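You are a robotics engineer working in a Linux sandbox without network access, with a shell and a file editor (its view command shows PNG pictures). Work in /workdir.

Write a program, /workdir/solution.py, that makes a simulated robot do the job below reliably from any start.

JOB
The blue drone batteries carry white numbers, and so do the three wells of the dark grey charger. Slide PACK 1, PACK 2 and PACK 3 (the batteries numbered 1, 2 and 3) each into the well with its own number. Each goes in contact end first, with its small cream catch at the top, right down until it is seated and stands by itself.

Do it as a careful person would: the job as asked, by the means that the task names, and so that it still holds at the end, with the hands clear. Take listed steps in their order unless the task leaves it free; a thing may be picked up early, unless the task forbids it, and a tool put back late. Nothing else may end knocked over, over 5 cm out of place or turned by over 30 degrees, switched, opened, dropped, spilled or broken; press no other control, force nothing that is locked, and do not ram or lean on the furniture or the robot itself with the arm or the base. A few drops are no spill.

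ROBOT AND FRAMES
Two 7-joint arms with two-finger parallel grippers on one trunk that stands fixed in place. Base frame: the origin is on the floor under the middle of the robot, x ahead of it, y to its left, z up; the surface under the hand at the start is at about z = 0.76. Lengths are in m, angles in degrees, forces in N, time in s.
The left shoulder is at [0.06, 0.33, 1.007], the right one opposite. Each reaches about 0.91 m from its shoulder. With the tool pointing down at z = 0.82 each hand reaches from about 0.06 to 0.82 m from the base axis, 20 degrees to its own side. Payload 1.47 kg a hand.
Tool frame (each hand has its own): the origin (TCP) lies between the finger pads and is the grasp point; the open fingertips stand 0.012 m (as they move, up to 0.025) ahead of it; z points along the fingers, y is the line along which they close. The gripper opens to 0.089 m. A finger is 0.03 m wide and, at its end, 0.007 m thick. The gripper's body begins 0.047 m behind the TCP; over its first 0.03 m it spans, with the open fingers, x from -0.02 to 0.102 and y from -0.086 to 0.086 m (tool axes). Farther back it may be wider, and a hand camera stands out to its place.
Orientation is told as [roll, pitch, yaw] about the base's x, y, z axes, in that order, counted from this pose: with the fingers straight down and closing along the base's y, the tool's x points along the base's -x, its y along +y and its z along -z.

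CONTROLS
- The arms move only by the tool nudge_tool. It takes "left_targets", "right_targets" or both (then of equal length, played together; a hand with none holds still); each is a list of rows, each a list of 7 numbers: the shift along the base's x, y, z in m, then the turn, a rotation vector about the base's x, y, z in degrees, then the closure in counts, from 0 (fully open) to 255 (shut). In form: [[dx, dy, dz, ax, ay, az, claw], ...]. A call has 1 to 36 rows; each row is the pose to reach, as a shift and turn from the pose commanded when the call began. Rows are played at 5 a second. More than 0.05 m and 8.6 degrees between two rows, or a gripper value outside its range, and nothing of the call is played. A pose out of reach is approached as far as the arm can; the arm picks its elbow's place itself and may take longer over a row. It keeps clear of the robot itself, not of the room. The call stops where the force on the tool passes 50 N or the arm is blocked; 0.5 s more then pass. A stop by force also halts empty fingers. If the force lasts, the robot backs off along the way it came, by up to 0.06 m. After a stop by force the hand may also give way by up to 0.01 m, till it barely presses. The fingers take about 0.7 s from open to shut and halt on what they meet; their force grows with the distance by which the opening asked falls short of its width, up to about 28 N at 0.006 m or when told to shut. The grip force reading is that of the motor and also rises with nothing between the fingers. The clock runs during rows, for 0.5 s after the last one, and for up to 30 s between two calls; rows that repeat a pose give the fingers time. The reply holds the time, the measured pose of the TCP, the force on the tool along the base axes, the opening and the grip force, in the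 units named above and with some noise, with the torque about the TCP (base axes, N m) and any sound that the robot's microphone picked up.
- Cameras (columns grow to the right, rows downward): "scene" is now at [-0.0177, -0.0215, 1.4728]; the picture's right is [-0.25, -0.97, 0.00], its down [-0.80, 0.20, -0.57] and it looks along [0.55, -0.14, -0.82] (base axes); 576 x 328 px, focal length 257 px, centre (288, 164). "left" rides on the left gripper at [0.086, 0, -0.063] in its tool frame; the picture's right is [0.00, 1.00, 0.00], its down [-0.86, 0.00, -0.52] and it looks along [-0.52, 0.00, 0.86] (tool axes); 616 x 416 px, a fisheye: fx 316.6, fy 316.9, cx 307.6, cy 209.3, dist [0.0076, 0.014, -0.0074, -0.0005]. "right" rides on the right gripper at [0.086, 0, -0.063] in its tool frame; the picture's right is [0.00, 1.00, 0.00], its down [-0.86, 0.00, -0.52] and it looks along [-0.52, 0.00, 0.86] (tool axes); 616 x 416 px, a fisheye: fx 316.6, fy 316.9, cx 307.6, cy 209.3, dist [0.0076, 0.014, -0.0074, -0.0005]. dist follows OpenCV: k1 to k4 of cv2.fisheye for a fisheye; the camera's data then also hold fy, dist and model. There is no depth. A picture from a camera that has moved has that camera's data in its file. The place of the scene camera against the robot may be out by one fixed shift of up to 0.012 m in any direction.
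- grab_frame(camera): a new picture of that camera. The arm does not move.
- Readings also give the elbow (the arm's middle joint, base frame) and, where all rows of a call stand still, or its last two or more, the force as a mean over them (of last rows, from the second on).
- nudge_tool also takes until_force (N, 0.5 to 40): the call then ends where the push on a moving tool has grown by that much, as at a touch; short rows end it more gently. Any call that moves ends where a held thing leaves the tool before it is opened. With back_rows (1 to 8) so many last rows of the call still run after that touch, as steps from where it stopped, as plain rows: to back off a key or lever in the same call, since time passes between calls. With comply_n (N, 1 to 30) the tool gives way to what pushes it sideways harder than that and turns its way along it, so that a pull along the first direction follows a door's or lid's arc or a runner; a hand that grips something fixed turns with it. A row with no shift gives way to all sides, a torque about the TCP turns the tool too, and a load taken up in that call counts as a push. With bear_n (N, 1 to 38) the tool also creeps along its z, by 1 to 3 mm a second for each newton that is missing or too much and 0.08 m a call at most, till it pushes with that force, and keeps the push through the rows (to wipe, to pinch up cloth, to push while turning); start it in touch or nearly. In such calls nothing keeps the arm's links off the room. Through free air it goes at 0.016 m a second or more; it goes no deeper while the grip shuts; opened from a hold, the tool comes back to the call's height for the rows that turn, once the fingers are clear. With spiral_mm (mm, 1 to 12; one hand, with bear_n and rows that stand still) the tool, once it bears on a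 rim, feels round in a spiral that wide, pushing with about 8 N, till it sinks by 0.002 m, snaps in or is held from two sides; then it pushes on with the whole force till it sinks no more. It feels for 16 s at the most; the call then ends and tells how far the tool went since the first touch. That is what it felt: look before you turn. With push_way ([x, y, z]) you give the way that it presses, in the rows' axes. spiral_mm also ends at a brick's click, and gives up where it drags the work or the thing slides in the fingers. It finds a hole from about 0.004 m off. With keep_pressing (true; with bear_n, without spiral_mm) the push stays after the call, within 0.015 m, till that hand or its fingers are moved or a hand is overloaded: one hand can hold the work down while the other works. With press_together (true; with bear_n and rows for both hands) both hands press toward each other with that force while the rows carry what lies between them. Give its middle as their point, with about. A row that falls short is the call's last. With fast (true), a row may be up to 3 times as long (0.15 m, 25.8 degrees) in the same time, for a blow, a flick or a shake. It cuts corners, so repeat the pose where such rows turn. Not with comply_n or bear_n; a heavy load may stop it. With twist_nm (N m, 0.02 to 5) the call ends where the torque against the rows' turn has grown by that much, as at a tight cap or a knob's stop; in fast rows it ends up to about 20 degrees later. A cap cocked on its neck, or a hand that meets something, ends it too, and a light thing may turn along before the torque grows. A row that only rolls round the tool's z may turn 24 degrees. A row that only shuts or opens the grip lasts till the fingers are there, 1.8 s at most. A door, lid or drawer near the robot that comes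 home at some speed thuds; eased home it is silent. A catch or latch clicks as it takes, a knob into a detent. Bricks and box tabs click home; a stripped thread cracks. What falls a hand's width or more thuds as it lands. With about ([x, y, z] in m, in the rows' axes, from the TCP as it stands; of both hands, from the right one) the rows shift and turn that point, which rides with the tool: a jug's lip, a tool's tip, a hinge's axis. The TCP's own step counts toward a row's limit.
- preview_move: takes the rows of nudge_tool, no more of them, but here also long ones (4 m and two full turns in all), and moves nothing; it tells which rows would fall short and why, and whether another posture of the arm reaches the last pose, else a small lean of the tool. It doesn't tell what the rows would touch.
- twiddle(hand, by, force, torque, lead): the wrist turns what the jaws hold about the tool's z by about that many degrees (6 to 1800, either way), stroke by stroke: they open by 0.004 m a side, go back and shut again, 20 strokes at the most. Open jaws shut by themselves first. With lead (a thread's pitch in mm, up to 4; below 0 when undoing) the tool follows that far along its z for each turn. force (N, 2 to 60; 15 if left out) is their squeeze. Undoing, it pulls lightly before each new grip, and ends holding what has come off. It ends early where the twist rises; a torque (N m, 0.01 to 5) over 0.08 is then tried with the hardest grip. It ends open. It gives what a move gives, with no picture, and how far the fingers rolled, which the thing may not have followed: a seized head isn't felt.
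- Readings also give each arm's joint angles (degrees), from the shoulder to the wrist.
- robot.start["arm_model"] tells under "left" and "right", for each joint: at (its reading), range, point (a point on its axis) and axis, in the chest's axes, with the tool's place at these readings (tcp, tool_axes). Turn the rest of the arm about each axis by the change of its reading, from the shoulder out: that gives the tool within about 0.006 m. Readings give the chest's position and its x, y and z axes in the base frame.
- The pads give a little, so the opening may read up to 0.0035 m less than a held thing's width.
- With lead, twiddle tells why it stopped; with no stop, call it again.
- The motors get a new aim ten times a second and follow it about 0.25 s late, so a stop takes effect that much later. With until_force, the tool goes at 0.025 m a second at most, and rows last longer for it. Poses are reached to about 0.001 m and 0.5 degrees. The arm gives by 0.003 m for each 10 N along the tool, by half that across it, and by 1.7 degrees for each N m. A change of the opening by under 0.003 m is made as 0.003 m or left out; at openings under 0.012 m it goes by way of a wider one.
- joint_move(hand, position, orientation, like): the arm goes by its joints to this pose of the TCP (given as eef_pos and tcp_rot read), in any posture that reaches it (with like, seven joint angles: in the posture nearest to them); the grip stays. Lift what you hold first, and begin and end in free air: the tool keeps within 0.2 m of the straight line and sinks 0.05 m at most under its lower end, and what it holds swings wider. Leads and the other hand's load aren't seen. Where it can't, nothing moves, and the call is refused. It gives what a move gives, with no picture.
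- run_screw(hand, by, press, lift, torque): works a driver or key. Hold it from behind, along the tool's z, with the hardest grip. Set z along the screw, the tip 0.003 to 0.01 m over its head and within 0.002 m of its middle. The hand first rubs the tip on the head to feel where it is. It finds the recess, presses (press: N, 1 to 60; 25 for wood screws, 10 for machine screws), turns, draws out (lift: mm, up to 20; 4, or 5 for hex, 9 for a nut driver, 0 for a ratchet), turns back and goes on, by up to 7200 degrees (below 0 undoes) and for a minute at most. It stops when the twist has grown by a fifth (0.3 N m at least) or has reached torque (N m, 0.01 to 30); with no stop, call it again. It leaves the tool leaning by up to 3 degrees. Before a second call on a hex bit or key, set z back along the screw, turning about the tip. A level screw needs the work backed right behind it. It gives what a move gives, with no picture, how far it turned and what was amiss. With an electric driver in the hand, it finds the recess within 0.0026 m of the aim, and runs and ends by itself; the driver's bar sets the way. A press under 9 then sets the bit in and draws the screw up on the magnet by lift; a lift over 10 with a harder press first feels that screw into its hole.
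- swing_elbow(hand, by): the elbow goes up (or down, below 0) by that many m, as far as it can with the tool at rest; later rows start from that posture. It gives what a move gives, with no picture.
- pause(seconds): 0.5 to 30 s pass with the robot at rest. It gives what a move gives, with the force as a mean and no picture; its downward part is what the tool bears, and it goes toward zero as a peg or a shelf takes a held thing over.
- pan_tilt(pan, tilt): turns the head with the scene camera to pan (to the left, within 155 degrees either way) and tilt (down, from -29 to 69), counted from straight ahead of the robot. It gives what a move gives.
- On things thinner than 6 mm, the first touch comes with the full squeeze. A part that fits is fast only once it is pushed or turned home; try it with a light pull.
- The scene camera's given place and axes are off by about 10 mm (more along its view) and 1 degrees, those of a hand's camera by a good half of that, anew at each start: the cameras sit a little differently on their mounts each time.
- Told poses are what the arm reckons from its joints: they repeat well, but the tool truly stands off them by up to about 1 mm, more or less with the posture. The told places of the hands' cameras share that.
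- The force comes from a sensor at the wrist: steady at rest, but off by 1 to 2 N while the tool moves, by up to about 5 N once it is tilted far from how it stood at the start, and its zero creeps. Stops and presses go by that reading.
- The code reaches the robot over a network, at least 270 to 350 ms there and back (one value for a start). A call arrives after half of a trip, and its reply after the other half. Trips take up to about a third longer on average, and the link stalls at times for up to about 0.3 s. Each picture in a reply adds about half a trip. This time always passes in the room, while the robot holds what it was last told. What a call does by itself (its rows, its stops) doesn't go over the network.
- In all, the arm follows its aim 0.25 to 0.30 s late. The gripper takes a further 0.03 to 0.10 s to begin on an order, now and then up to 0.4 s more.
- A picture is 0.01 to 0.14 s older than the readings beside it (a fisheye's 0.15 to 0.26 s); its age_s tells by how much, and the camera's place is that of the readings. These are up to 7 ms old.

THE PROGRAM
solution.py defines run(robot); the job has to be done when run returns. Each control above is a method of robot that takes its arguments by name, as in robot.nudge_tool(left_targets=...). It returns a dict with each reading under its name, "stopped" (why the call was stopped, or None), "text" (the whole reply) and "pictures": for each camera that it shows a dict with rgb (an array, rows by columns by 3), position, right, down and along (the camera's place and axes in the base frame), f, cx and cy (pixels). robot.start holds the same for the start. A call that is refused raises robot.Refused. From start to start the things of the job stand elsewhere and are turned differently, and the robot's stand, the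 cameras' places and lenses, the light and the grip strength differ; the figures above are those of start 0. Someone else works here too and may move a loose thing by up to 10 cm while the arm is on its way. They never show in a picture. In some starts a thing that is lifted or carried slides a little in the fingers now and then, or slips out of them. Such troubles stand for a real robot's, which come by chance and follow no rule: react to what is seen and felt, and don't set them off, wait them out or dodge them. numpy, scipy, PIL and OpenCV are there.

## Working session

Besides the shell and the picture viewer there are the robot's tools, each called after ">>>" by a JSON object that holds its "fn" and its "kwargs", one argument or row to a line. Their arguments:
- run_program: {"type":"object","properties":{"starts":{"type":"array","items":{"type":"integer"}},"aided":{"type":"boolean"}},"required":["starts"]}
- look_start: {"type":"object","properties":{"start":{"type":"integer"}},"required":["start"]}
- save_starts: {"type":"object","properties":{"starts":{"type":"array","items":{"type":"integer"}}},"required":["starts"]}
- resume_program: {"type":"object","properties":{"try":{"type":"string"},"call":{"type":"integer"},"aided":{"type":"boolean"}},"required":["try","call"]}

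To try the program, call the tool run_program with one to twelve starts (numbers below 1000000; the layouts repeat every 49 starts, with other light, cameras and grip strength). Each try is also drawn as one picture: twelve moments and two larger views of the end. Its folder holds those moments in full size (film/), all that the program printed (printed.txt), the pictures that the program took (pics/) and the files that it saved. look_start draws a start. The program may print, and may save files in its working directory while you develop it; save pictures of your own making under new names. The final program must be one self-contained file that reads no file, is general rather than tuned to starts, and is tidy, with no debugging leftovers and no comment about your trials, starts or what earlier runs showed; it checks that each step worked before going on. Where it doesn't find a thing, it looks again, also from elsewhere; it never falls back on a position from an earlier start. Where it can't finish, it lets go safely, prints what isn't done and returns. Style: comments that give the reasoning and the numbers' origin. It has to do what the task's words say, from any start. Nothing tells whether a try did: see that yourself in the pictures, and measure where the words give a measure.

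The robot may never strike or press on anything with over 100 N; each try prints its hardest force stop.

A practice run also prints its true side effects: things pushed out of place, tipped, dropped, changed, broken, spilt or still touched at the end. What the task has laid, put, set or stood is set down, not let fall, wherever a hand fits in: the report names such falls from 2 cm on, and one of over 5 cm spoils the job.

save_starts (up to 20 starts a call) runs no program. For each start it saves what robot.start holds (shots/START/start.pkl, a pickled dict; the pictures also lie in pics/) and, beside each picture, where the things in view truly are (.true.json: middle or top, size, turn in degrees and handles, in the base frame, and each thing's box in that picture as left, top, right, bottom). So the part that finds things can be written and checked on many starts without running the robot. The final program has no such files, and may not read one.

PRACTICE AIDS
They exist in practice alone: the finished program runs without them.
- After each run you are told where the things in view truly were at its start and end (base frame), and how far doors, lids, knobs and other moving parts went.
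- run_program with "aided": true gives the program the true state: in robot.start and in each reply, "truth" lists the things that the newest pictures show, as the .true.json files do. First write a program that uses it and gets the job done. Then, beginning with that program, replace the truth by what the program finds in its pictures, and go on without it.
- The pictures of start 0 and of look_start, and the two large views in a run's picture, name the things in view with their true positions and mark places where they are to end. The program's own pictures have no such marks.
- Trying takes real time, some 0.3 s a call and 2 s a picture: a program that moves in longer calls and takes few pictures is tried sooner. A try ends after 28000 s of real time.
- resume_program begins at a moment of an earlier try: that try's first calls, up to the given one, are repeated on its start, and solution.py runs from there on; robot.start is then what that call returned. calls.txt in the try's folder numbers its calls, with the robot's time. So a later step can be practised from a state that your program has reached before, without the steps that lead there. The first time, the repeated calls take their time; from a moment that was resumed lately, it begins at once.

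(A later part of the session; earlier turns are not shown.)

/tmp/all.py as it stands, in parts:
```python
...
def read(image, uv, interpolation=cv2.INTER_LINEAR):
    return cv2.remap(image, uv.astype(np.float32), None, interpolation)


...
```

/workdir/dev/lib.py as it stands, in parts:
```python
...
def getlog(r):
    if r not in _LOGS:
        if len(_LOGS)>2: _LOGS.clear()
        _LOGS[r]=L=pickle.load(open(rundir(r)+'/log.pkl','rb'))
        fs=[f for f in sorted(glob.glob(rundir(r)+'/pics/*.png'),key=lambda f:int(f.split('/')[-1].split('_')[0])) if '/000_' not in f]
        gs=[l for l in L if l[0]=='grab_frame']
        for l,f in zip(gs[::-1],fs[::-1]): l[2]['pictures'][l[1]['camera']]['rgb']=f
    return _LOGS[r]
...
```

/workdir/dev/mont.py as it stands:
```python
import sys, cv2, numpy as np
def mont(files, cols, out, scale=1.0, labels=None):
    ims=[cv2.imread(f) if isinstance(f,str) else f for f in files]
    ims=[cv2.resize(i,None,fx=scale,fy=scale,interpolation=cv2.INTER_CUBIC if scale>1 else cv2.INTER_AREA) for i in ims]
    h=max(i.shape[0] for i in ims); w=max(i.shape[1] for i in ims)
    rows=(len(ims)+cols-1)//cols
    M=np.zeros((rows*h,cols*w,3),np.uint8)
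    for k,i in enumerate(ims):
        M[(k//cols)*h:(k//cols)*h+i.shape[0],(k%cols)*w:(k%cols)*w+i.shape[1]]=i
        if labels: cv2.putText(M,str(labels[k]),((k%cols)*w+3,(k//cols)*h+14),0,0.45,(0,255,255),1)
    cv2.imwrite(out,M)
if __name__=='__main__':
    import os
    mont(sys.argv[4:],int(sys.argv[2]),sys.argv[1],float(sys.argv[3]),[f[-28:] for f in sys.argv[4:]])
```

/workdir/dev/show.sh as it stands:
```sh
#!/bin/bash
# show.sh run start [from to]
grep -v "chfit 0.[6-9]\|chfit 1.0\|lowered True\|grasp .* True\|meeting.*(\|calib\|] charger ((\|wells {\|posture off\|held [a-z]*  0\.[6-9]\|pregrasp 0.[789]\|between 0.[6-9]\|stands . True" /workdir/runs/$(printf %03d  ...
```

>>> {"fn": "run_program", "kwargs": {
  "starts": [19,24,25,26,27,28,29,30,32,33,34,35],
  "aided": true
}}

```text
start 19: the program ran to its end; ended at 462 s after 249 calls; force stops 0; side effects: none; picture: runs/016_start19/film.png
truly, at the start (base frame, m): drone battery middle [0.425, -0.172, 0.769], turned -135.0 degrees; right charger well top [0.81, -0.322, 0.77], turned -90.0 degrees; drone battery middle [0.926, 0.256, 0.769], turned -2.0 degrees; middle charger well top [0.81, -0.27, 0.77], turned -90.0 degrees; drone battery middle [0.667, 0.404, 0.769], turned 64.0 degrees; left charger well top [0.81, -0.218, 0.77], turned -90.0 degrees; battery catch middle [0.527, -0.292, 0.778], slid to -0.0 (shut 0.0, open 0.002); drone battery middle [0.53, -0.26, 0.769], turned -96.0 degrees; battery catch middle [0.402, -0.195, 0.778], slid to -0.0 (shut 0.0, open 0.002); lid middle [0.534, 0.095, 0.866], turned -90.0 degrees; TEST button middle [0.583, -0.145, 0.782], slid to -0.0 (shut 0.0, open 0.002); battery tester middle [0.62, -0.134, 0.779], turned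 -98.0 degrees; propeller tub middle [0.534, 0.095, 0.814], turned -90.0 degrees; mug middle [0.64, -0.022, 0.807], turned 0.0 degrees; kitchen scale middle [0.595, -0.48, 0.769], turned -90.0 degrees; CHARGE button middle [0.753, -0.292, 0.784], slid to -0.0 (shut 0.0, open 0.002)
truly, at the end (base frame, m): drone battery middle [0.811, -0.322, 0.807], turned -10.0 degrees; right charger well top [0.81, -0.322, 0.77], turned -90.0 degrees; drone battery middle [0.811, -0.27, 0.807], turned -152.0 degrees; middle charger well top [0.81, -0.27, 0.77], turned -90.0 degrees; drone battery middle [0.811, -0.217, 0.807], turned -151.0 degrees; left charger well top [0.81, -0.218, 0.77], turned -90.0 degrees; kitchen scale tare button middle [0.509, -0.535, 0.779], slid to -0.0 (shut 0.0, open 0.002); drone remote middle [0.575, 0.631, 0.775], turned -83.0 degrees; usb stick middle [0.382, 0.804, 0.768], turned 6.0 degrees
truly, parts that move: battery catch slides from 0 (shut) to 2 (open) mm: -0 at the start, -0 to -0 on the way, -0 at the end; TEST button slides from 0 (shut) to 2 (open) mm: -0 at the start, -0 to -0 on the way, -0 at the end; CHARGE button slides from 0 (shut) to 2 (open) mm: -0 at the start, -0 to -0 on the way, -0 at the end; kitchen scale tare button slides from 0 (shut) to 2 (open) mm: -0 at the start, -0 to -0 on the way, -0 at the end; plain right-hand front propeller turns from 0 (shut) to 360 (open) degrees: -0 at the start, -0 to -0 on the way, -0 at the end; plain right-hand front propeller turns from 0 (shut) to 360 (open) degrees: -0 at the start, -0 to -0 on the way, -0 at the end; dotted left-hand rear propeller turns from 0 (shut) to 360 (open) degrees: -0 at the start, -0 to -0 on the way, -0 at the end; dotted left-hand rear propeller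 turns from 0 (shut) to 360 (open) degrees: -0 at the start, -0 to -0 on the way, -0 at the end
battery 1: the fingers did not get round battery 1
battery 2: the fingers did not get round battery 2
all three batteries are seated

start 24: the program ran to its end; ended at 322 s after 178 calls; force stops 0; side effects: none; picture: runs/016_start24/film.png
truly, at the start (base frame, m): drone battery middle [0.786, 0.04, 0.769], turned 137.0 degrees; right charger well top [0.39, 0.022, 0.77], turned 90.0 degrees; drone battery middle [0.274, -0.556, 0.769], turned 178.0 degrees; middle charger well top [0.39, -0.03, 0.77], turned 90.0 degrees; drone battery middle [0.352, -0.558, 0.769], turned 174.0 degrees; left charger well top [0.39, -0.082, 0.77], turned 90.0 degrees; plain right-hand rear propeller middle [0.377, -0.464, 0.802], turned to 0.0 degrees (shut 0.0, open 360.0); plain right-hand rear propeller middle [0.377, -0.464, 0.8], turned to 0.0 degrees (shut 0.0, open 360.0); rear right drone motor middle [0.368, -0.48, 0.794], turned to 0.0 degrees (shut 0.0, open 360.0); drone power button middle [0.474, -0.551, 0.804], slid to -0.0 (shut 0.0, open 0.002); rear right drone arm middle [0.391, -0.486, 0.786], turned to 52.0 degrees (shut 0.0, open 52.0); front right drone motor middle [0.405, -0.598, 0.808], turned to 0.0 degrees (shut 0.0, open 360.0); green drone middle [0.467, -0.529, 0.782], turned -72.0 degrees; drone battery flap middle [0.448, -0.469, 0.779], turned to -0.0 degrees (shut 0.0, open 115.0); dotted left-hand rear propeller middle [0.502, -0.424, 0.802], turned to -0.0 degrees (shut 0.0, open 360.0); dotted left-hand rear propeller middle [0.502, -0.424, 0.8], turned to -0.0 degrees (shut 0.0, open 360.0)
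truly, at the end (base frame, m): drone battery middle [0.39, 0.022, 0.807], turned 170.0 degrees; right charger well top [0.39, 0.022, 0.77], turned 90.0 degrees; drone battery middle [0.39, -0.03, 0.807], turned 28.0 degrees; middle charger well top [0.39, -0.03, 0.77], turned 90.0 degrees; drone battery middle [0.391, -0.083, 0.807], turned 28.0 degrees; left charger well top [0.39, -0.082, 0.77], turned 90.0 degrees; front right drone motor middle [0.405, -0.598, 0.808], turned to 0.0 degrees (shut 0.0, open 360.0); front right drone arm middle [0.413, -0.592, 0.795], turned to 90.0 degrees (shut 0.0, open 90.0); lens filter middle [0.352, -0.631, 0.783], turned -159.0 degrees; plain right-hand rear propeller middle [0.377, -0.464, 0.802], turned to 0.0 degrees (shut 0.0, open 360.0); plain right-hand rear propeller middle [0.377, -0.464, 0.8], turned to 0.0 degrees (shut 0.0, open 360.0); lens filter middle [0.314, -0.611, 0.778], turned -158.0 degrees; lens filter middle [0.326, -0.641, 0.779], turned -159.0 degrees; rear right drone arm middle [0.391, -0.486, 0.786], turned to 52.0 degrees (shut 0.0, open 52.0); filter case middle [0.317, -0.627, 0.776], turned -159.0 degrees; green drone middle [0.467, -0.529, 0.782], turned -72.0 degrees
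truly, parts that move: plain right-hand rear propeller turns from 0 (shut) to 360 (open) degrees: 0 at the start, 0 to 0 on the way, 0 at the end; plain right-hand rear propeller turns from 0 (shut) to 360 (open) degrees: 0 at the start, 0 to 0 on the way, 0 at the end; rear right drone motor turns from 0 (shut) to 360 (open) degrees: 0 at the start, 0 to 0 on the way, 0 at the end; drone power button slides from 0 (shut) to 2 (open) mm: -0 at the start, -0 to -0 on the way, -0 at the end; rear right drone arm turns from 0 (shut) to 52 (open) degrees: 52 at the start, 52 to 52 on the way, 52 at the end; front right drone motor turns from 0 (shut) to 360 (open) degrees: 0 at the start, 0 to 0 on the way, 0 at the end; drone battery flap turns from 0 (shut) to 115 (open) degrees: -0 at the start, -0 to -0 on the way, -0 at the end; dotted left-hand rear propeller turns from 0 (shut) to 360 (open) degrees: -0 at the start, -0 to -0 on the way, -0 at the end
all three batteries are seated

start 25: the program ran to its end; ended at 428 s after 250 calls; force stops 0; side effects: none; picture: runs/016_start25/film.png
truly, at the start (base frame, m): drone battery middle [0.79, 0.101, 0.769], turned -19.0 degrees; right charger well top [0.59, 0.072, 0.77], turned 90.0 degrees; drone battery middle [0.474, -0.506, 0.769], turned 178.0 degrees; middle charger well top [0.59, 0.02, 0.77], turned 90.0 degrees; drone battery middle [0.552, -0.507, 0.769], turned 174.0 degrees; left charger well top [0.59, -0.032, 0.77], turned 90.0 degrees; spray bottle trigger middle [0.496, 0.134, 0.985], turned to -0.0 degrees (shut 0.0, open 20.0); spray bottle middle [0.49, 0.17, 0.895], turned 100.0 degrees; battery charger plug middle [0.477, 0.01, 0.818], turned 90.0 degrees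; STORE button middle [0.647, 0.08, 0.784], slid to -0.0 (shut 0.0, open 0.002); pencil middle [0.527, 0.264, 0.849], turned 151.0 degrees; CHARGE button middle [0.647, 0.042, 0.784], slid to -0.0 (shut 0.0, open 0.002); battery charger cord middle [0.521, 0.056, 0.766]; battery charger middle [0.618, 0.02, 0.779], turned 90.0 degrees; plain right-hand purple-tipped propeller middle [0.481, -0.346, 0.763], turned 47.0 degrees; plain right-hand purple-tipped propeller middle [0.477, -0.34, 0.762], turned 42.0 degrees
truly, at the end (base frame, m): drone battery middle [0.59, 0.072, 0.807], turned 170.0 degrees; right charger well top [0.59, 0.072, 0.77], turned 90.0 degrees; drone battery middle [0.589, 0.02, 0.807], turned 29.0 degrees; middle charger well top [0.59, 0.02, 0.77], turned 90.0 degrees; drone battery middle [0.591, -0.032, 0.807], turned 30.0 degrees; left charger well top [0.59, -0.032, 0.77], turned 90.0 degrees; white paper slip middle [0.471, -0.578, 0.762], its own corners [[0.481, -0.615, 0.761], [0.478, -0.541, 0.763], [0.46, -0.542, 0.763], [0.463, -0.615, 0.761]], 100% lying open; filter case middle [0.517, -0.577, 0.776], turned -159.0 degrees; lens filter middle [0.541, -0.551, 0.782], turned -159.0 degrees; filter case lid middle [0.487, -0.582, 0.764], turned -92.0 degrees; lens filter middle [0.552, -0.582, 0.783], turned -159.0 degrees; front right drone motor middle [0.605, -0.548, 0.808], turned to 0.0 degrees (shut 0.0, open 360.0); pencil middle [0.472, 0.296, 0.849], turned -30.0 degrees; white plastic sleeve middle [0.466, -0.432, 0.765], turned -135.0 degrees; front right drone arm middle [0.613, -0.542, 0.795], turned to 90.0 degrees (shut 0.0, open 90.0); black usb lead middle [0.514, -0.717, 0.762]
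truly, parts that move: spray bottle trigger turns from 0 (shut) to 20 (open) degrees: -0 at the start, -0 to -0 on the way, -0 at the end; STORE button slides from 0 (shut) to 2 (open) mm: -0 at the start, -0 to -0 on the way, -0 at the end; CHARGE button slides from 0 (shut) to 2 (open) mm: -0 at the start, -0 to -0 on the way, -0 at the end; plain right-hand rear propeller turns from 0 (shut) to 360 (open) degrees: 0 at the start, 0 to 0 on the way, 0 at the end; plain right-hand rear propeller turns from 0 (shut) to 360 (open) degrees: 0 at the start, 0 to 0 on the way, 0 at the end; plain right-hand rear propeller turns from 0 (shut) to 360 (open) degrees: 0 at the start, 0 to 0 on the way, 0 at the end; rear right drone motor turns from 0 (shut) to 360 (open) degrees: 0 at the start, 0 to 0 on the way, 0 at the end; TEST button slides from 0 (shut) to 2 (open) mm: -0 at the start, -0 to -0 on the way, -0 at the end
battery 3: battery 3 has swung in the fingers, or does not go into its well
all three batteries are seated

start 26: the program ran to its end; ended at 474 s after 265 calls; force stops 0; side effects: none; picture: runs/016_start26/film.png
truly, at the start (base frame, m): drone battery middle [0.697, 0.044, 0.769], turned -145.0 degrees; right charger well top [0.54, 0.072, 0.77], turned 90.0 degrees; drone battery middle [0.424, -0.506, 0.769], turned 178.0 degrees; middle charger well top [0.54, 0.02, 0.77], turned 90.0 degrees; drone battery middle [0.502, -0.508, 0.769], turned 174.0 degrees; left charger well top [0.54, -0.032, 0.77], turned 90.0 degrees; spray bottle trigger middle [0.446, 0.134, 0.985], turned to -0.0 degrees (shut 0.0, open 20.0); battery charger plug middle [0.427, 0.01, 0.818], turned 90.0 degrees; spray bottle middle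 [0.44, 0.17, 0.895], turned 100.0 degrees; battery charger middle [0.568, 0.02, 0.779], turned 90.0 degrees; CHARGE button middle [0.597, 0.042, 0.784], slid to -0.0 (shut 0.0, open 0.002); STORE button middle [0.597, 0.08, 0.784], slid to -0.0 (shut 0.0, open 0.002); battery charger cord middle [0.471, 0.056, 0.766]; plain right-hand rear propeller middle [0.527, -0.413, 0.802], turned to 0.0 degrees (shut 0.0, open 360.0); plain right-hand rear propeller middle [0.527, -0.414, 0.8], turned to 0.0 degrees (shut 0.0, open 360.0); pencil middle [0.477, 0.264, 0.849], turned 151.0 degrees
truly, at the end (base frame, m): drone battery middle [0.54, 0.072, 0.807], turned 170.0 degrees; right charger well top [0.54, 0.072, 0.77], turned 90.0 degrees; drone battery middle [0.541, 0.019, 0.807], turned 30.0 degrees; middle charger well top [0.54, 0.02, 0.77], turned 90.0 degrees; drone battery middle [0.539, -0.033, 0.807], turned 29.0 degrees; left charger well top [0.54, -0.032, 0.77], turned 90.0 degrees; filter case middle [0.467, -0.577, 0.776], turned -159.0 degrees; front right drone motor middle [0.554, -0.548, 0.808], turned to 0.0 degrees (shut 0.0, open 360.0); white paper slip middle [0.421, -0.578, 0.762], its own corners [[0.431, -0.615, 0.761], [0.428, -0.541, 0.763], [0.41, -0.542, 0.763], [0.413, -0.615, 0.761]], 100% lying open; filter case lid middle [0.437, -0.582, 0.764], turned -92.0 degrees; plain right-hand rear propeller middle [0.498, -0.443, 0.8], turned to -113.3 degrees (shut 0.0, open 360.0); plain right-hand rear propeller middle [0.503, -0.433, 0.802], turned to -98.4 degrees (shut 0.0, open 360.0); front right drone arm middle [0.563, -0.543, 0.795], turned to 89.9 degrees (shut 0.0, open 90.0); small screwdriver middle [0.51, -0.644, 0.764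], turned -156.0 degrees; pencil middle [0.422, 0.296, 0.849], turned -30.0 degrees; black usb lead middle [0.464, -0.717, 0.762]
truly, parts that move: spray bottle trigger turns from 0 (shut) to 20 (open) degrees: -0 at the start, -0 to -0 on the way, -0 at the end; CHARGE button slides from 0 (shut) to 2 (open) mm: -0 at the start, -0 to -0 on the way, -0 at the end; STORE button slides from 0 (shut) to 2 (open) mm: -0 at the start, -0 to -0 on the way, -0 at the end; plain right-hand rear propeller turns from 0 (shut) to 360 (open) degrees: 0 at the start, 0 to 0 on the way, 0 at the end; plain right-hand rear propeller turns from 0 (shut) to 360 (open) degrees: 0 at the start, 0 to 0 on the way, 0 at the end; rear right drone motor turns from 0 (shut) to 360 (open) degrees: 0 at the start, -107.1 to 0 on the way, -107.1 at the end; rear right drone arm turns from 0 (shut) to 52 (open) degrees: 52 at the start, 51.8 to 52 on the way, 51.8 at the end; TEST button slides from 0 (shut) to 2 (open) mm: -0 at the start, -0 to -0 on the way, -0 at the end
battery 1: the battery left the right hand
battery 3: the battery left the left hand
battery 3: the battery left the left hand
battery 3: the battery left the left hand
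all three batteries are seated

start 27: the program ran to its end; ended at 445 s after 256 calls; force stops 0; side effects: none; picture: runs/016_start27/film.png
truly, at the start (base frame, m): drone battery middle [0.86, -0.178, 0.769], turned 107.0 degrees; right charger well top [0.54, 0.022, 0.77], turned 90.0 degrees; drone battery middle [0.424, -0.556, 0.769], turned 178.0 degrees; middle charger well top [0.54, -0.03, 0.77], turned 90.0 degrees; drone battery middle [0.718, -0.501, 0.769], turned -168.0 degrees; left charger well top [0.54, -0.082, 0.77], turned 90.0 degrees; spray bottle trigger middle [0.446, 0.084, 0.985], turned to -0.0 degrees (shut 0.0, open 20.0); spray bottle middle [0.44, 0.12, 0.895], turned 100.0 degrees; plain right-hand rear propeller middle [0.527, -0.463, 0.802], turned to 0.0 degrees (shut 0.0, open 360.0); plain right-hand rear propeller middle [0.527, -0.464, 0.8], turned to 0.0 degrees (shut 0.0, open 360.0); rear right drone motor middle [0.518, -0.48, 0.794], turned to 0.0 degrees (shut 0.0, open 360.0); plain right-hand purple-tipped propeller middle [0.431, -0.396, 0.763], turned 47.0 degrees; printed propeller packet middle [0.437, -0.395, 0.765], turned -143.0 degrees; dotted left-hand purple-tipped propeller middle [0.435, -0.404, 0.762], turned -137.0 degrees; plain right-hand purple-tipped propeller middle [0.427, -0.39, 0.762], turned 42.0 degrees; plain right-hand green-tipped propeller middle [0.443, -0.453, 0.764], turned 43.0 degrees
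truly, at the end (base frame, m): drone battery middle [0.541, 0.021, 0.807], turned 170.0 degrees; right charger well top [0.54, 0.022, 0.77], turned 90.0 degrees; drone battery middle [0.54, -0.03, 0.807], turned 31.0 degrees; middle charger well top [0.54, -0.03, 0.77], turned 90.0 degrees; drone battery middle [0.541, -0.083, 0.807], turned 28.0 degrees; left charger well top [0.54, -0.082, 0.77], turned 90.0 degrees; front right drone motor middle [0.555, -0.599, 0.808], turned to 0.0 degrees (shut 0.0, open 360.0); filter case middle [0.467, -0.627, 0.776], turned -159.0 degrees; white paper slip middle [0.421, -0.628, 0.762], its own corners [[0.431, -0.665, 0.761], [0.428, -0.591, 0.763], [0.41, -0.592, 0.763], [0.413, -0.665, 0.761]], 100% lying open; filter case lid middle [0.437, -0.632, 0.764], turned -92.0 degrees; plain right-hand rear propeller middle [0.531, -0.464, 0.802], turned to 0.0 degrees (shut 0.0, open 360.0); front right drone arm middle [0.564, -0.593, 0.795], turned to 90.0 degrees (shut 0.0, open 90.0); white plastic sleeve middle [0.416, -0.482, 0.765], turned -135.0 degrees; plain right-hand rear propeller middle [0.53, -0.465, 0.8], turned to 1.7 degrees (shut 0.0, open 360.0); plain right-hand green-tipped propeller middle [0.427, -0.462, 0.762], turned 54.0 degrees; plain right-hand green-tipped propeller middle [0.443, -0.453, 0.764], turned 43.0 degrees
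truly, parts that move: spray bottle trigger turns from 0 (shut) to 20 (open) degrees: -0 at the start, -0 to -0 on the way, -0 at the end; plain right-hand rear propeller turns from 0 (shut) to 360 (open) degrees: 0 at the start, 0 to 0 on the way, 0 at the end; plain right-hand rear propeller turns from 0 (shut) to 360 (open) degrees: 0 at the start, 0 to 0 on the way, 0 at the end; rear right drone motor turns from 0 (shut) to 360 (open) degrees: 0 at the start, -2.7 to 0 on the way, -2.7 at the end; rear right drone arm turns from 0 (shut) to 52 (open) degrees: 52 at the start, 51.9 to 52 on the way, 51.9 at the end; TEST button slides from 0 (shut) to 2 (open) mm: -0 at the start, -0 to -0 on the way, -0 at the end; CHARGE button slides from 0 (shut) to 2 (open) mm: -0 at the start, -0 to -0 on the way, -0 at the end; STORE button slides from 0 (shut) to 2 (open) mm: -0 at the start, -0 to -0 on the way, -0 at the end
all three batteries are seated

start 28: the program ran to its end; ended at 342 s after 201 calls; force stops 0; side effects: none; picture: runs/016_start28/film.png
truly, at the start (base frame, m): drone battery middle [0.82, -0.084, 0.769], turned 166.0 degrees; right charger well top [0.39, 0.022, 0.77], turned 90.0 degrees; drone battery middle [0.274, -0.556, 0.769], turned 178.0 degrees; middle charger well top [0.39, -0.03, 0.77], turned 90.0 degrees; drone battery middle [0.551, -0.648, 0.769], turned 100.0 degrees; left charger well top [0.39, -0.082, 0.77], turned 90.0 degrees; plain right-hand rear propeller middle [0.377, -0.464, 0.802], turned to 0.0 degrees (shut 0.0, open 360.0); plain right-hand rear propeller middle [0.377, -0.464, 0.8], turned to 0.0 degrees (shut 0.0, open 360.0); rear right drone motor middle [0.368, -0.481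, 0.794], turned to 0.0 degrees (shut 0.0, open 360.0); dotted left-hand rear propeller middle [0.502, -0.424, 0.802], turned to -0.0 degrees (shut 0.0, open 360.0); dotted left-hand rear propeller middle [0.502, -0.425, 0.8], turned to -0.0 degrees (shut 0.0, open 360.0); rear right drone arm middle [0.391, -0.486, 0.786], turned to 52.0 degrees (shut 0.0, open 52.0); pen middle [0.324, 0.245, 0.835], turned -151.0 degrees; pen middle [0.301, 0.258, 0.835], turned -89.0 degrees; drone battery flap middle [0.447, -0.47, 0.779], turned to -0.0 degrees (shut 0.0, open 115.0); screw sachet middle [0.365, -0.427, 0.763], turned -88.0 degrees
truly, at the end (base frame, m): drone battery middle [0.389, 0.022, 0.807], turned 170.0 degrees; right charger well top [0.39, 0.022, 0.77], turned 90.0 degrees; drone battery middle [0.389, -0.03, 0.807], turned 29.0 degrees; middle charger well top [0.39, -0.03, 0.77], turned 90.0 degrees; drone battery middle [0.39, -0.083, 0.807], turned 31.0 degrees; left charger well top [0.39, -0.082, 0.77], turned 90.0 degrees; front right drone motor middle [0.405, -0.598, 0.808], turned to 0.0 degrees (shut 0.0, open 360.0); front right drone arm middle [0.413, -0.593, 0.795], turned to 90.0 degrees (shut 0.0, open 90.0); lens filter middle [0.35, -0.628, 0.783], turned -162.0 degrees; lens filter middle [0.339, -0.598, 0.782], turned -162.0 degrees; plain right-hand rear propeller middle [0.377, -0.464, 0.802], turned to 0.0 degrees (shut 0.0, open 360.0); plain right-hand rear propeller middle [0.377, -0.464, 0.8], turned to 0.0 degrees (shut 0.0, open 360.0); lens filter middle [0.323, -0.638, 0.779], turned -161.0 degrees; rear right drone arm middle [0.391, -0.486, 0.786], turned to 52.0 degrees (shut 0.0, open 52.0); green drone middle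 [0.466, -0.529, 0.782], turned -72.0 degrees; filter case middle [0.314, -0.623, 0.776], turned -161.0 degrees
truly, parts that move: plain right-hand rear propeller turns from 0 (shut) to 360 (open) degrees: 0 at the start, 0 to 0 on the way, 0 at the end; plain right-hand rear propeller turns from 0 (shut) to 360 (open) degrees: 0 at the start, 0 to 0 on the way, 0 at the end; rear right drone motor turns from 0 (shut) to 360 (open) degrees: 0 at the start, 0 to 0 on the way, 0 at the end; dotted left-hand rear propeller turns from 0 (shut) to 360 (open) degrees: -0 at the start, -0 to -0 on the way, -0 at the end; dotted left-hand rear propeller turns from 0 (shut) to 360 (open) degrees: -0 at the start, -0 to -0 on the way, -0 at the end; rear right drone arm turns from 0 (shut) to 52 (open) degrees: 52 at the start, 52 to 52 on the way, 52 at the end; drone battery flap turns from 0 (shut) to 115 (open) degrees: -0 at the start, -0 to -0 on the way, -0 at the end; rear left drone arm turns from 0 (shut) to 52 (open) degrees: 52 at the start, 52 to 52 on the way, 52 at the end
battery 1: battery 1 no longer lies as it did
battery 1: the battery has slid too far for the other hand's grip
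all three batteries are seated

start 29: the program ran to its end; ended at 393 s after 220 calls; force stops 0; side effects: none; picture: runs/016_start29/film.png
truly, at the start (base frame, m): drone battery middle [0.791, -0.067, 0.769], turned 149.0 degrees; right charger well top [0.39, 0.022, 0.77], turned 90.0 degrees; drone battery middle [0.274, -0.556, 0.769], turned 178.0 degrees; middle charger well top [0.39, -0.03, 0.77], turned 90.0 degrees; drone battery middle [0.487, -0.682, 0.769], turned -98.0 degrees; left charger well top [0.39, -0.082, 0.77], turned 90.0 degrees; drone power button middle [0.474, -0.551, 0.804], slid to -0.0 (shut 0.0, open 0.002); plain right-hand rear propeller middle [0.377, -0.464, 0.802], turned to 0.0 degrees (shut 0.0, open 360.0); plain right-hand rear propeller middle [0.377, -0.464, 0.8], turned to 0.0 degrees (shut 0.0, open 360.0); plain right-hand front propeller middle [0.543, -0.534, 0.814], turned to -0.0 degrees (shut 0.0, open 360.0); plain right-hand front propeller middle [0.547, -0.534, 0.816], turned to -0.0 degrees (shut 0.0, open 360.0); dotted left-hand rear propeller middle [0.502, -0.424, 0.802], turned to -0.0 degrees (shut 0.0, open 360.0); rear right drone motor middle [0.368, -0.48, 0.794], turned to 0.0 degrees (shut 0.0, open 360.0); dotted left-hand rear propeller middle [0.502, -0.424, 0.8], turned to -0.0 degrees (shut 0.0, open 360.0); front right drone motor middle [0.405, -0.598, 0.808], turned to 0.0 degrees (shut 0.0, open 360.0); green drone middle [0.467, -0.529, 0.782], turned -72.0 degrees
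truly, at the end (base frame, m): drone battery middle [0.391, 0.022, 0.807], turned 170.0 degrees; right charger well top [0.39, 0.022, 0.77], turned 90.0 degrees; drone battery middle [0.389, -0.031, 0.807], turned 27.0 degrees; middle charger well top [0.39, -0.03, 0.77], turned 90.0 degrees; drone battery middle [0.389, -0.083, 0.807], turned 29.0 degrees; left charger well top [0.39, -0.082, 0.77], turned 90.0 degrees; front right drone motor middle [0.405, -0.598, 0.808], turned to 0.0 degrees (shut 0.0, open 360.0); front right drone arm middle [0.413, -0.592, 0.795], turned to 90.0 degrees (shut 0.0, open 90.0); drone power button middle [0.474, -0.551, 0.804], slid to -0.0 (shut 0.0, open 0.002); lens filter middle [0.341, -0.601, 0.782], turned -159.0 degrees; lens filter middle [0.353, -0.631, 0.783], turned -159.0 degrees; plain right-hand rear propeller middle [0.377, -0.464, 0.802], turned to 0.0 degrees (shut 0.0, open 360.0); plain right-hand rear propeller middle [0.377, -0.464, 0.8], turned to 0.0 degrees (shut 0.0, open 360.0); lens filter middle [0.327, -0.642, 0.779], turned -159.0 degrees; rear right drone arm middle [0.391, -0.486, 0.786], turned to 52.0 degrees (shut 0.0, open 52.0); green drone middle [0.467, -0.529, 0.782], turned -72.0 degrees
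truly, parts that move: drone power button slides from 0 (shut) to 2 (open) mm: -0 at the start, -0 to -0 on the way, -0 at the end; plain right-hand rear propeller turns from 0 (shut) to 360 (open) degrees: 0 at the start, 0 to 0 on the way, 0 at the end; plain right-hand rear propeller turns from 0 (shut) to 360 (open) degrees: 0 at the start, 0 to 0 on the way, 0 at the end; plain right-hand front propeller turns from 0 (shut) to 360 (open) degrees: -0 at the start, -0 to -0 on the way, -0 at the end; plain right-hand front propeller turns from 0 (shut) to 360 (open) degrees: -0 at the start, -0 to -0 on the way, -0 at the end; dotted left-hand rear propeller turns from 0 (shut) to 360 (open) degrees: -0 at the start, -0 to -0 on the way, -0 at the end; rear right drone motor turns from 0 (shut) to 360 (open) degrees: 0 at the start, 0 to 0 on the way, 0 at the end; dotted left-hand rear propeller turns from 0 (shut) to 360 (open) degrees: -0 at the start, -0 to -0 on the way, -0 at the end
battery 2: the battery left the right hand
battery 3: the battery left the right hand
all three batteries are seated

start 30: the program ran to its end; ended at 584 s after 334 calls; force stops 0; side effects: none; picture: runs/016_start30/film.png
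truly, at the start (base frame, m): drone battery middle [0.772, -0.166, 0.769], turned 102.0 degrees; right charger well top [0.39, -0.078, 0.77], turned 90.0 degrees; drone battery middle [0.274, -0.656, 0.769], turned 178.0 degrees; middle charger well top [0.39, -0.13, 0.77], turned 90.0 degrees; drone battery middle [0.352, -0.658, 0.769], turned 174.0 degrees; left charger well top [0.39, -0.182, 0.77], turned 90.0 degrees; plain right-hand rear propeller middle [0.377, -0.564, 0.802], turned to 0.0 degrees (shut 0.0, open 360.0); plain right-hand rear propeller middle [0.377, -0.564, 0.8], turned to 0.0 degrees (shut 0.0, open 360.0); rear right drone motor middle [0.368, -0.581, 0.794], turned to 0.0 degrees (shut 0.0, open 360.0); dotted left-hand rear propeller middle [0.502, -0.524, 0.802], turned to -0.0 degrees (shut 0.0, open 360.0); dotted left-hand rear propeller middle [0.502, -0.525, 0.8], turned to -0.0 degrees (shut 0.0, open 360.0); rear right drone arm middle [0.391, -0.586, 0.786], turned to 52.0 degrees (shut 0.0, open 52.0); drone battery flap middle [0.447, -0.57, 0.779], turned to -0.0 degrees (shut 0.0, open 115.0); drone power button middle [0.473, -0.651, 0.804], slid to -0.0 (shut 0.0, open 0.002); rear left drone arm middle [0.503, -0.55, 0.786], turned to 52.0 degrees (shut 0.0, open 52.0); green drone middle [0.466, -0.629, 0.782], turned -72.0 degrees
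truly, at the end (base frame, m): drone battery middle [0.39, -0.079, 0.807], turned 169.0 degrees; right charger well top [0.39, -0.078, 0.77], turned 90.0 degrees; drone battery middle [0.39, -0.131, 0.807], turned 29.0 degrees; middle charger well top [0.39, -0.13, 0.77], turned 90.0 degrees; drone battery middle [0.391, -0.182, 0.807], turned 30.0 degrees; left charger well top [0.39, -0.182, 0.77], turned 90.0 degrees; plain right-hand rear propeller middle [0.377, -0.564, 0.802], turned to 0.0 degrees (shut 0.0, open 360.0); plain right-hand rear propeller middle [0.377, -0.564, 0.8], turned to 0.0 degrees (shut 0.0, open 360.0); front right drone motor middle [0.405, -0.698, 0.808], turned to 0.0 degrees (shut 0.0, open 360.0); rear right drone arm middle [0.391, -0.586, 0.786], turned to 52.0 degrees (shut 0.0, open 52.0); front right drone arm middle [0.413, -0.693, 0.795], turned to 90.0 degrees (shut 0.0, open 90.0); green drone middle [0.466, -0.629, 0.782], turned -72.0 degrees; dotted left-hand rear propeller middle [0.502, -0.524, 0.802], turned to -0.0 degrees (shut 0.0, open 360.0); dotted left-hand rear propeller middle [0.502, -0.525, 0.8], turned to -0.0 degrees (shut 0.0, open 360.0); drone battery flap middle [0.447, -0.57, 0.779], turned to -0.0 degrees (shut 0.0, open 115.0); plain right-hand front propeller middle [0.543, -0.634, 0.814], turned to -0.0 degrees (shut 0.0, open 360.0)
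truly, parts that move: plain right-hand rear propeller turns from 0 (shut) to 360 (open) degrees: 0 at the start, 0 to 0 on the way, 0 at the end; plain right-hand rear propeller turns from 0 (shut) to 360 (open) degrees: 0 at the start, 0 to 0 on the way, 0 at the end; rear right drone motor turns from 0 (shut) to 360 (open) degrees: 0 at the start, 0 to 0 on the way, 0 at the end; dotted left-hand rear propeller turns from 0 (shut) to 360 (open) degrees: -0 at the start, -0 to -0 on the way, -0 at the end; dotted left-hand rear propeller turns from 0 (shut) to 360 (open) degrees: -0 at the start, -0 to -0 on the way, -0 at the end; rear right drone arm turns from 0 (shut) to 52 (open) degrees: 52 at the start, 52 to 52 on the way, 52 at the end; drone battery flap turns from 0 (shut) to 115 (open) degrees: -0 at the start, -0 to -0 on the way, -0 at the end; drone power button slides from 0 (shut) to 2 (open) mm: -0 at the start, -0 to -0 on the way, -0 at the end
battery 2: the battery left the right hand
battery 2: the battery left the right hand
battery 2: the battery left the right hand
battery 3: the battery left the right hand
all three batteries are seated

start 32: the program ran to its end; ended at 372 s after 205 calls; force stops 0; side effects: none; picture: runs/016_start32/film.png
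truly, at the start (base frame, m): drone battery middle [0.778, -0.114, 0.769], turned -49.0 degrees; right charger well top [0.39, 0.022, 0.77], turned 90.0 degrees; drone battery middle [0.242, -0.794, 0.769], turned -95.0 degrees; middle charger well top [0.39, -0.03, 0.77], turned 90.0 degrees; drone battery middle [0.374, -0.52, 0.769], turned 78.0 degrees; left charger well top [0.39, -0.082, 0.77], turned 90.0 degrees; plain right-hand rear propeller middle [0.377, -0.464, 0.802], turned to 0.0 degrees (shut 0.0, open 360.0); plain right-hand rear propeller middle [0.377, -0.464, 0.8], turned to 0.0 degrees (shut 0.0, open 360.0); rear right drone motor middle [0.368, -0.481, 0.794], turned to 0.0 degrees (shut 0.0, open 360.0); rear right drone arm middle [0.391, -0.486, 0.786], turned to 52.0 degrees (shut 0.0, open 52.0); plain right-hand green-tipped propeller middle [0.293, -0.453, 0.764], turned 43.0 degrees; dotted left-hand green-tipped propeller middle [0.303, -0.45, 0.761], turned -139.0 degrees; dotted left-hand green-tipped propeller middle [0.325, -0.409, 0.761], turned 36.0 degrees; plain right-hand green-tipped propeller middle [0.276, -0.462, 0.762], turned 54.0 degrees; dotted left-hand green-tipped propeller middle [0.337, -0.415, 0.761], turned 28.0 degrees; white plastic sleeve middle [0.266, -0.482, 0.765], turned -135.0 degrees
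truly, at the end (base frame, m): drone battery middle [0.39, 0.023, 0.807], turned 170.0 degrees; right charger well top [0.39, 0.022, 0.77], turned 90.0 degrees; drone battery middle [0.391, -0.031, 0.807], turned 28.0 degrees; middle charger well top [0.39, -0.03, 0.77], turned 90.0 degrees; drone battery middle [0.39, -0.083, 0.807], turned 30.0 degrees; left charger well top [0.39, -0.082, 0.77], turned 90.0 degrees; front right drone motor middle [0.405, -0.598, 0.808], turned to 0.0 degrees (shut 0.0, open 360.0); front right drone arm middle [0.413, -0.593, 0.795], turned to 90.0 degrees (shut 0.0, open 90.0); lens filter middle [0.34, -0.602, 0.782], turned -159.0 degrees; lens filter middle [0.352, -0.632, 0.783], turned -159.0 degrees; plain right-hand rear propeller middle [0.377, -0.464, 0.802], turned to 0.0 degrees (shut 0.0, open 360.0); plain right-hand rear propeller middle [0.377, -0.464, 0.8], turned to 0.0 degrees (shut 0.0, open 360.0); lens filter middle [0.314, -0.612, 0.778], turned -158.0 degrees; rear right drone arm middle [0.391, -0.486, 0.786], turned to 52.0 degrees (shut 0.0, open 52.0); filter case middle [0.316, -0.628, 0.776], turned -159.0 degrees; green drone middle [0.466, -0.529, 0.782], turned -72.0 degrees
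truly, parts that move: plain right-hand rear propeller turns from 0 (shut) to 360 (open) degrees: 0 at the start, 0 to 0 on the way, 0 at the end; plain right-hand rear propeller turns from 0 (shut) to 360 (open) degrees: 0 at the start, 0 to 0 on the way, 0 at the end; rear right drone motor turns from 0 (shut) to 360 (open) degrees: 0 at the start, 0 to 0 on the way, 0 at the end; rear right drone arm turns from 0 (shut) to 52 (open) degrees: 52 at the start, 52 to 52 on the way, 52 at the end; front right drone motor turns from 0 (shut) to 360 (open) degrees: 0 at the start, 0 to 0 on the way, 0 at the end; spray bottle trigger turns from 0 (shut) to 20 (open) degrees: -0 at the start, -0 to -0 on the way, -0 at the end; dotted left-hand rear propeller turns from 0 (shut) to 360 (open) degrees: -0 at the start, -0 to -0 on the way, -0 at the end; CHARGE button slides from 0 (shut) to 2 (open) mm: -0 at the start, -0 to -0 on the way, -0 at the end
all three batteries are seated

start 33: the program ran to its end; ended at 371 s after 200 calls; force stops 0; side effects: none; picture: runs/016_start33/film.png
truly, at the start (base frame, m): drone battery middle [0.441, -0.184, 0.769], turned 58.0 degrees; right charger well top [0.81, -0.322, 0.77], turned -90.0 degrees; drone battery middle [0.926, 0.256, 0.769], turned -2.0 degrees; middle charger well top [0.81, -0.27, 0.77], turned -90.0 degrees; drone battery middle [0.848, 0.258, 0.769], turned -6.0 degrees; left charger well top [0.81, -0.218, 0.77], turned -90.0 degrees; lid middle [0.534, 0.095, 0.866], turned -90.0 degrees; battery catch middle [0.458, -0.157, 0.778], slid to -0.0 (shut 0.0, open 0.002); propeller tub middle [0.534, 0.095, 0.814], turned -90.0 degrees; drone battery middle [0.53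, -0.26, 0.769], turned -96.0 degrees; TEST button middle [0.583, -0.145, 0.782], slid to -0.0 (shut 0.0, open 0.002); battery tester middle [0.62, -0.134, 0.779], turned -98.0 degrees; plain right-hand front propeller middle [0.653, 0.234, 0.816], turned to -0.0 degrees (shut 0.0, open 360.0); front left drone motor middle [0.643, 0.25, 0.808], turned to -0.0 degrees (shut 0.0, open 360.0); plain right-hand front propeller middle [0.657, 0.234, 0.814], turned to -0.0 degrees (shut 0.0, open 360.0); front left drone arm middle [0.654, 0.25, 0.795], turned to 90.0 degrees (shut 0.0, open 90.0)
truly, at the end (base frame, m): drone battery middle [0.81, -0.321, 0.807], turned -10.0 degrees; right charger well top [0.81, -0.322, 0.77], turned -90.0 degrees; drone battery middle [0.811, -0.269, 0.807], turned -152.0 degrees; middle charger well top [0.81, -0.27, 0.77], turned -90.0 degrees; drone battery middle [0.811, -0.217, 0.807], turned -151.0 degrees; left charger well top [0.81, -0.218, 0.77], turned -90.0 degrees; remote's COMPASS button middle [0.547, 0.599, 0.793], slid to -0.0 (shut 0.0, open 0.002); remote's LEVEL button middle [0.543, 0.627, 0.793], slid to -0.0 (shut 0.0, open 0.002); kitchen scale tare button middle [0.509, -0.535, 0.779], slid to -0.0 (shut 0.0, open 0.002); remote's PHOTO button middle [0.55, 0.571, 0.793], slid to -0.0 (shut 0.0, open 0.002); remote's MOTORS button middle [0.54, 0.654, 0.793], slid to -0.0 (shut 0.0, open 0.002); remote's POWER button middle [0.537, 0.682, 0.793], slid to -0.0 (shut 0.0, open 0.002); yaw stick middle [0.595, 0.575, 0.81], turned to -0.0 degrees (shut 0.0, open 25.0); camera tilt slider middle [0.565, 0.645, 0.796], slid to 0.0 (shut 0.0, open 0.032); throttle stick middle [0.581, 0.69, 0.81], turned to -0.0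 degrees (shut 0.0, open 25.0); drone remote middle [0.575, 0.631, 0.775], turned -83.0 degrees
truly, parts that move: battery catch slides from 0 (shut) to 2 (open) mm: -0 at the start, -0 to -0 on the way, -0 at the end; TEST button slides from 0 (shut) to 2 (open) mm: -0 at the start, -0 to -0 on the way, -0 at the end; plain right-hand front propeller turns from 0 (shut) to 360 (open) degrees: -0 at the start, -0 to -0 on the way, -0 at the end; front left drone motor turns from 0 (shut) to 360 (open) degrees: -0 at the start, -0 to -0 on the way, -0 at the end; plain right-hand front propeller turns from 0 (shut) to 360 (open) degrees: -0 at the start, -0 to -0 on the way, -0 at the end; front left drone arm turns from 0 (shut) to 90 (open) degrees: 90 at the start, 90 to 90 on the way, 90 at the end; kitchen scale tare button slides from 0 (shut) to 2 (open) mm: -0 at the start, -0 to -0 on the way, -0 at the end; CHARGE button slides from 0 (shut) to 2 (open) mm: -0 at the start, -0 to -0 on the way, -0 at the end
battery 1: the fingers did not get round battery 1
all three batteries are seated

start 34: the program ran to its end; ended at 471 s after 257 calls; force stops 0; side effects: none; picture: runs/016_start34/film.png
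truly, at the start (base frame, m): drone battery middle [0.84, 0.412, 0.769], turned -107.0 degrees; right charger well top [0.543, 0.15, 0.77], turned 135.0 degrees; drone battery middle [0.87, -0.341, 0.769], turned -137.0 degrees; middle charger well top [0.58, 0.113, 0.77], turned 135.0 degrees; drone battery middle [0.926, -0.287, 0.769], turned -141.0 degrees; left charger well top [0.617, 0.076, 0.77], turned 135.0 degrees; spray bottle trigger middle [0.433, 0.127, 0.985], turned to -0.0 degrees (shut 0.0, open 20.0); battery charger plug middle [0.507, 0.026, 0.818], turned 135.0 degrees; black phone middle [0.672, -0.163, 0.764], turned -132.0 degrees; kitchen scale tare button middle [0.605, 0.513, 0.779], slid to -0.0 (shut 0.0, open 0.002); plain right-hand purple-tipped propeller middle [0.755, -0.222, 0.762], turned 87.0 degrees; pen middle [0.339, 0.261, 0.835], turned -106.0 degrees; plain right-hand purple-tipped propeller middle [0.762, -0.223, 0.763], turned 92.0 degrees; printed propeller packet middle [0.765, -0.218, 0.765], turned -98.0 degrees; spray bottle middle [0.403, 0.148, 0.895], turned 145.0 degrees; pen middle [0.313, 0.253, 0.835], turned -44.0 degrees
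truly, at the end (base frame, m): drone battery middle [0.544, 0.15, 0.807], turned -145.0 degrees; right charger well top [0.543, 0.15, 0.77], turned 135.0 degrees; drone battery middle [0.581, 0.113, 0.807], turned 74.0 degrees; middle charger well top [0.58, 0.113, 0.77], turned 135.0 degrees; drone battery middle [0.617, 0.076, 0.807], turned 75.0 degrees; left charger well top [0.617, 0.076, 0.77], turned 135.0 degrees
truly, parts that move: spray bottle trigger turns from 0 (shut) to 20 (open) degrees: -0 at the start, -0 to -0 on the way, -0 at the end; kitchen scale tare button slides from 0 (shut) to 2 (open) mm: -0 at the start, -0 to -0 on the way, -0 at the end; CHARGE button slides from 0 (shut) to 2 (open) mm: -0 at the start, -0 to -0 on the way, -0 at the end; STORE button slides from 0 (shut) to 2 (open) mm: -0 at the start, -0 to -0 on the way, -0 at the end; TEST button slides from 0 (shut) to 2 (open) mm: -0 at the start, -0 to -0 on the way, -0 at the end; plain right-hand rear propeller turns from 0 (shut) to 360 (open) degrees: 0 at the start, 0 to 0 on the way, 0 at the end; plain right-hand rear propeller turns from 0 (shut) to 360 (open) degrees: 0 at the start, 0 to 0 on the way, 0 at the end; rear right drone motor turns from 0 (shut) to 360 (open) degrees: 0 at the start, 0 to 0 on the way, 0 at the end
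battery 1: the fingers did not get round battery 1
all three batteries are seated

start 35: the program ran to its end; ended at 357 s after 207 calls; force stops 0; side effects: none; picture: runs/016_start35/film.png
truly, at the start (base frame, m): drone battery middle [0.669, 0.054, 0.769], turned -70.0 degrees; right charger well top [0.54, 0.072, 0.77], turned 90.0 degrees; drone battery middle [0.424, -0.506, 0.769], turned 178.0 degrees; middle charger well top [0.54, 0.02, 0.77], turned 90.0 degrees; drone battery middle [0.725, -0.413, 0.769], turned -83.0 degrees; left charger well top [0.54, -0.032, 0.77], turned 90.0 degrees; spray bottle trigger middle [0.446, 0.134, 0.985], turned to -0.0 degrees (shut 0.0, open 20.0); spray bottle middle [0.44, 0.17, 0.895], turned 100.0 degrees; battery charger plug middle [0.427, 0.01, 0.818], turned 90.0 degrees; black phone middle [0.41, -0.24, 0.764], turned -177.0 degrees; pencil middle [0.477, 0.264, 0.849], turned 151.0 degrees; battery charger cord middle [0.471, 0.056, 0.766]; pen middle [0.425, 0.266, 0.835], turned 28.0 degrees; marker pen middle [0.447, 0.263, 0.831], turned -163.0 degrees; printed propeller packet middle [0.437, -0.345, 0.765], turned -143.0 degrees; plain right-hand purple-tipped propeller middle [0.427, -0.34, 0.762], turned 42.0 degrees
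truly, at the end (base frame, m): drone battery middle [0.54, 0.071, 0.807], turned 170.0 degrees; right charger well top [0.54, 0.072, 0.77], turned 90.0 degrees; drone battery middle [0.54, 0.02, 0.807], turned 30.0 degrees; middle charger well top [0.54, 0.02, 0.77], turned 90.0 degrees; drone battery middle [0.54, -0.032, 0.807], turned 31.0 degrees; left charger well top [0.54, -0.032, 0.77], turned 90.0 degrees; filter case middle [0.466, -0.578, 0.776], turned -158.0 degrees; front right drone motor middle [0.555, -0.548, 0.808], turned to 0.0 degrees (shut 0.0, open 360.0); white paper slip middle [0.421, -0.579, 0.762], its own corners [[0.431, -0.615, 0.761], [0.428, -0.541, 0.763], [0.41, -0.542, 0.763], [0.413, -0.616, 0.761]], 100% lying open; filter case lid middle [0.437, -0.583, 0.764], turned -92.0 degrees; front right drone arm middle [0.563, -0.542, 0.795], turned to 90.0 degrees (shut 0.0, open 90.0); small screwdriver middle [0.51, -0.644, 0.764], turned -156.0 degrees; pencil middle [0.422, 0.296, 0.849], turned -30.0 degrees; black usb lead middle [0.464, -0.717, 0.762]; plain right-hand rear propeller middle [0.527, -0.413, 0.802], turned to 0.0 degrees (shut 0.0, open 360.0); white plastic sleeve middle [0.416, -0.432, 0.765], turned -135.0 degrees
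truly, parts that move: spray bottle trigger turns from 0 (shut) to 20 (open) degrees: -0 at the start, -0 to -0 on the way, -0 at the end; plain right-hand rear propeller turns from 0 (shut) to 360 (open) degrees: 0 at the start, 0 to 0 on the way, 0 at the end; STORE button slides from 0 (shut) to 2 (open) mm: -0 at the start, -0 to -0 on the way, -0 at the end; CHARGE button slides from 0 (shut) to 2 (open) mm: -0 at the start, -0 to -0 on the way, -0 at the end; plain right-hand rear propeller turns from 0 (shut) to 360 (open) degrees: 0 at the start, 0 to 0 on the way, 0 at the end; plain right-hand rear propeller turns from 0 (shut) to 360 (open) degrees: 0 at the start, 0 to 0 on the way, 0 at the end; TEST button slides from 0 (shut) to 2 (open) mm: -0 at the start, -0 to -0 on the way, -0 at the end; dotted left-hand rear propeller turns from 0 (shut) to 360 (open) degrees: -0 at the start, -0 to -0 on the way, -0 at the end
all three batteries are seated
```

```bash
cd /workdir; for s in 26; do echo == $s; dev/show.sh 16 $s | grep -v "inspected\|rrt\|route"; done; python - <<'E'
exec(open('/workdir/dev/lib.py').read())
L=getlog('016_start26');last=None
for i,(n,k,r) in enumerate(L):
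    if isinstance(r,dict) and r.get('truth') and n=='grab_frame':
        for t in r['truth']:
            if 'rear right drone motor' in str(t.get('name','')):
                s=str({a:b for a,b in t.items() if a not in('box','name','size')})[:200]
                if s!=last: print(i,s)
                last=s
E
```

```text
== 26
[ 47 66] packs (0.822,0.015,84.1,up1 s0.96 #4 0.96+0.25) (0.699,0.048,-144.6,up1 s0.94 #3 0.91+0.09) (0.425,-0.504,177.6,up1 s0.85 #3 0.83+0.04) (0.503,-0.506,174.4,up1 s0.84 #3 0.83+0.00)
[ 62 99] packs (0.503,-0.507,174.6,up1 s0.92 #1 0.93+0.17) (0.427,-0.506,177.9,up1 s0.84 #2 0.73+0.11)
[ 62 99] plan 1 right cost 2.8 fin 2.0 open 49 p[-24.8 0 20.2] z[-0.13 0. -0.99] x[-0.99 0 0.13] gap 5.3 area 244 0.0 s
[ 71 120] stop: joint_move ght hand): the held thing left the tool; the commanded pose is n [[-0.4, 0.0, 0.4], [-0.3, 0.2, -0.3]]
[ 72 121] SETBACK the battery left the right hand
[ 80 131] packs (0.577,-0.387,-149.8,up1 s0.91 #1 0.96+0.20)
[ 80 131] plan 1 right cost 2.8 fin 2.0 open 49 p[-28. 0. 18.4] z[0 0 -1.] x[-1. 0. 0.] gap 3.9 area 264 0.2 s
[ 83 138] between 0.59 [-29.7 0.6 78.1]
[102 176] insert 1 left p[36.4 0. 0. ] z[-1. 0. -0.] x[ 0. 0 -1.] 0.4
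[110 194] stop row 14 (left hand): until [[0.1, 0.2, 0.5], [0.4, -0.6, -0.4]]
[125 215] packs (0.425,-0.506,177.8,up1 s0.92 #2 0.93+0.17)
[125 215] plan 2 right cost 4.8 fin 2.6 open 43 p[-11.2 0 25.2] z[ 0.13 0. -0.99] x[-0.99 0. -0.13] gap 3.1 area 168 1.0 s
[134 234] REFUSED joint_move it found no way there; nothing moved
[150 265] insert 2 left p[36.4 0. 0. ] z[-1. 0. -0.] x[ 0. 0 -1.] 1.0
[153 273] held left SLID 0.5 0.82 [([-1.7, 0.1, -3.2]), ([ 0.4, -7.6, -0.3])]
[160 287] stop row 15 (left hand): until [[-0.1, 0.2, 0.4], [0.6, -1.0, -0.2]]
[172 302] packs (0.698,0.044,-144.9,up1 s0.95 #3 0.96+0.19)
[172 302] plan 3 left cost 3.5 fin 2.9 open 49 p[-12.8 0. 20.2] z[-0.13 0 -0.99] x[ 0.99 0 -0.13] gap 35.5 area 320 1.0 s
[180 322] stop row 7 (left hand): the held thing left the tool; the commanded p [[0.2, -0.2, -0.1], [0.8, -0.8, -0.1]]
[181 324] SETBACK the battery left the left hand
[189 333] packs (0.820,0.010,83.9,up1 s0.95 #4 0.96+0.35) (0.695,0.047,-142.9,up1 s0.95 #3 0.96+0.19)
[189 333] plan 3 left cost 3.4 fin 2.9 open 49 p[-12.8 0. 20.2] z[-0.13 0 -0.99] x[ 0.99 0 -0.13] gap 37.9 area 320 1.0 s
[197 352] stop row 7 (left hand): the held thing left the tool; the commanded p [[0.2, 0.3, -0.3], [0.6, -1.0, -0.6]]
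[198 354] SETBACK the battery left the left hand
[206 363] packs (0.706,0.056,-140.7,up1 s0.96 #3 0.97+0.21) (0.820,0.010,83.9,up1 s0.94 #4 0.96+0.34)
[206 363] plan 3 left cost 3.5 fin 2.9 open 49 p[-12.8 0. 20.2] z[-0.13 0 -0.99] x[ 0.99 0 -0.13] gap 41.0 area 320 0.8 s
[214 383] stop row 8 (left hand): the held thing left the tool; the commanded p [[-0.1, 0.2, -0.5], [0.5, -1.1, -0.4]]
[215 384] SETBACK the battery left the left hand
[223 393] packs (0.724,0.070,-139.4,up1 s0.96 #3 0.96+0.20) (0.820,0.010,84.0,up1 s0.94 #4 0.95+0.34)
[223 393] plan 3 left cost 3.7 fin 2.9 open 49 p[-17.7 0. 21.5] z[-0.26 0 -0.97] x[ 0.97 0 -0.26] gap 24.8 area 244 0.9 s
[244 437] insert 3 right p[36.4 0. 0. ] z[-1. 0. -0.] x[ 0. 0 -1.] 1.3
[248 443] REFUSED joint_move it found no way there; nothing moved
[259 462] stop row 14 (right hand): until [[0.0, -0.2, -0.1], [0.4, -0.2, 0.5]]
[265 474] end
23 {'centre': [0.518, -0.43, 0.794], 'moves': 'turns', 'axis': [0.0, 0.0, 1.0], 'pivot': [0.518, -0.43, 0.798], 'now': 0.0, 'shut_open': [0.0, 360.0]}
76 {'centre': [0.518, -0.43, 0.794], 'moves': 'turns', 'axis': [0.0, 0.0, 1.0], 'pivot': [0.518, -0.43, 0.798], 'now': -107.1, 'shut_open': [0.0, 360.0]}
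```

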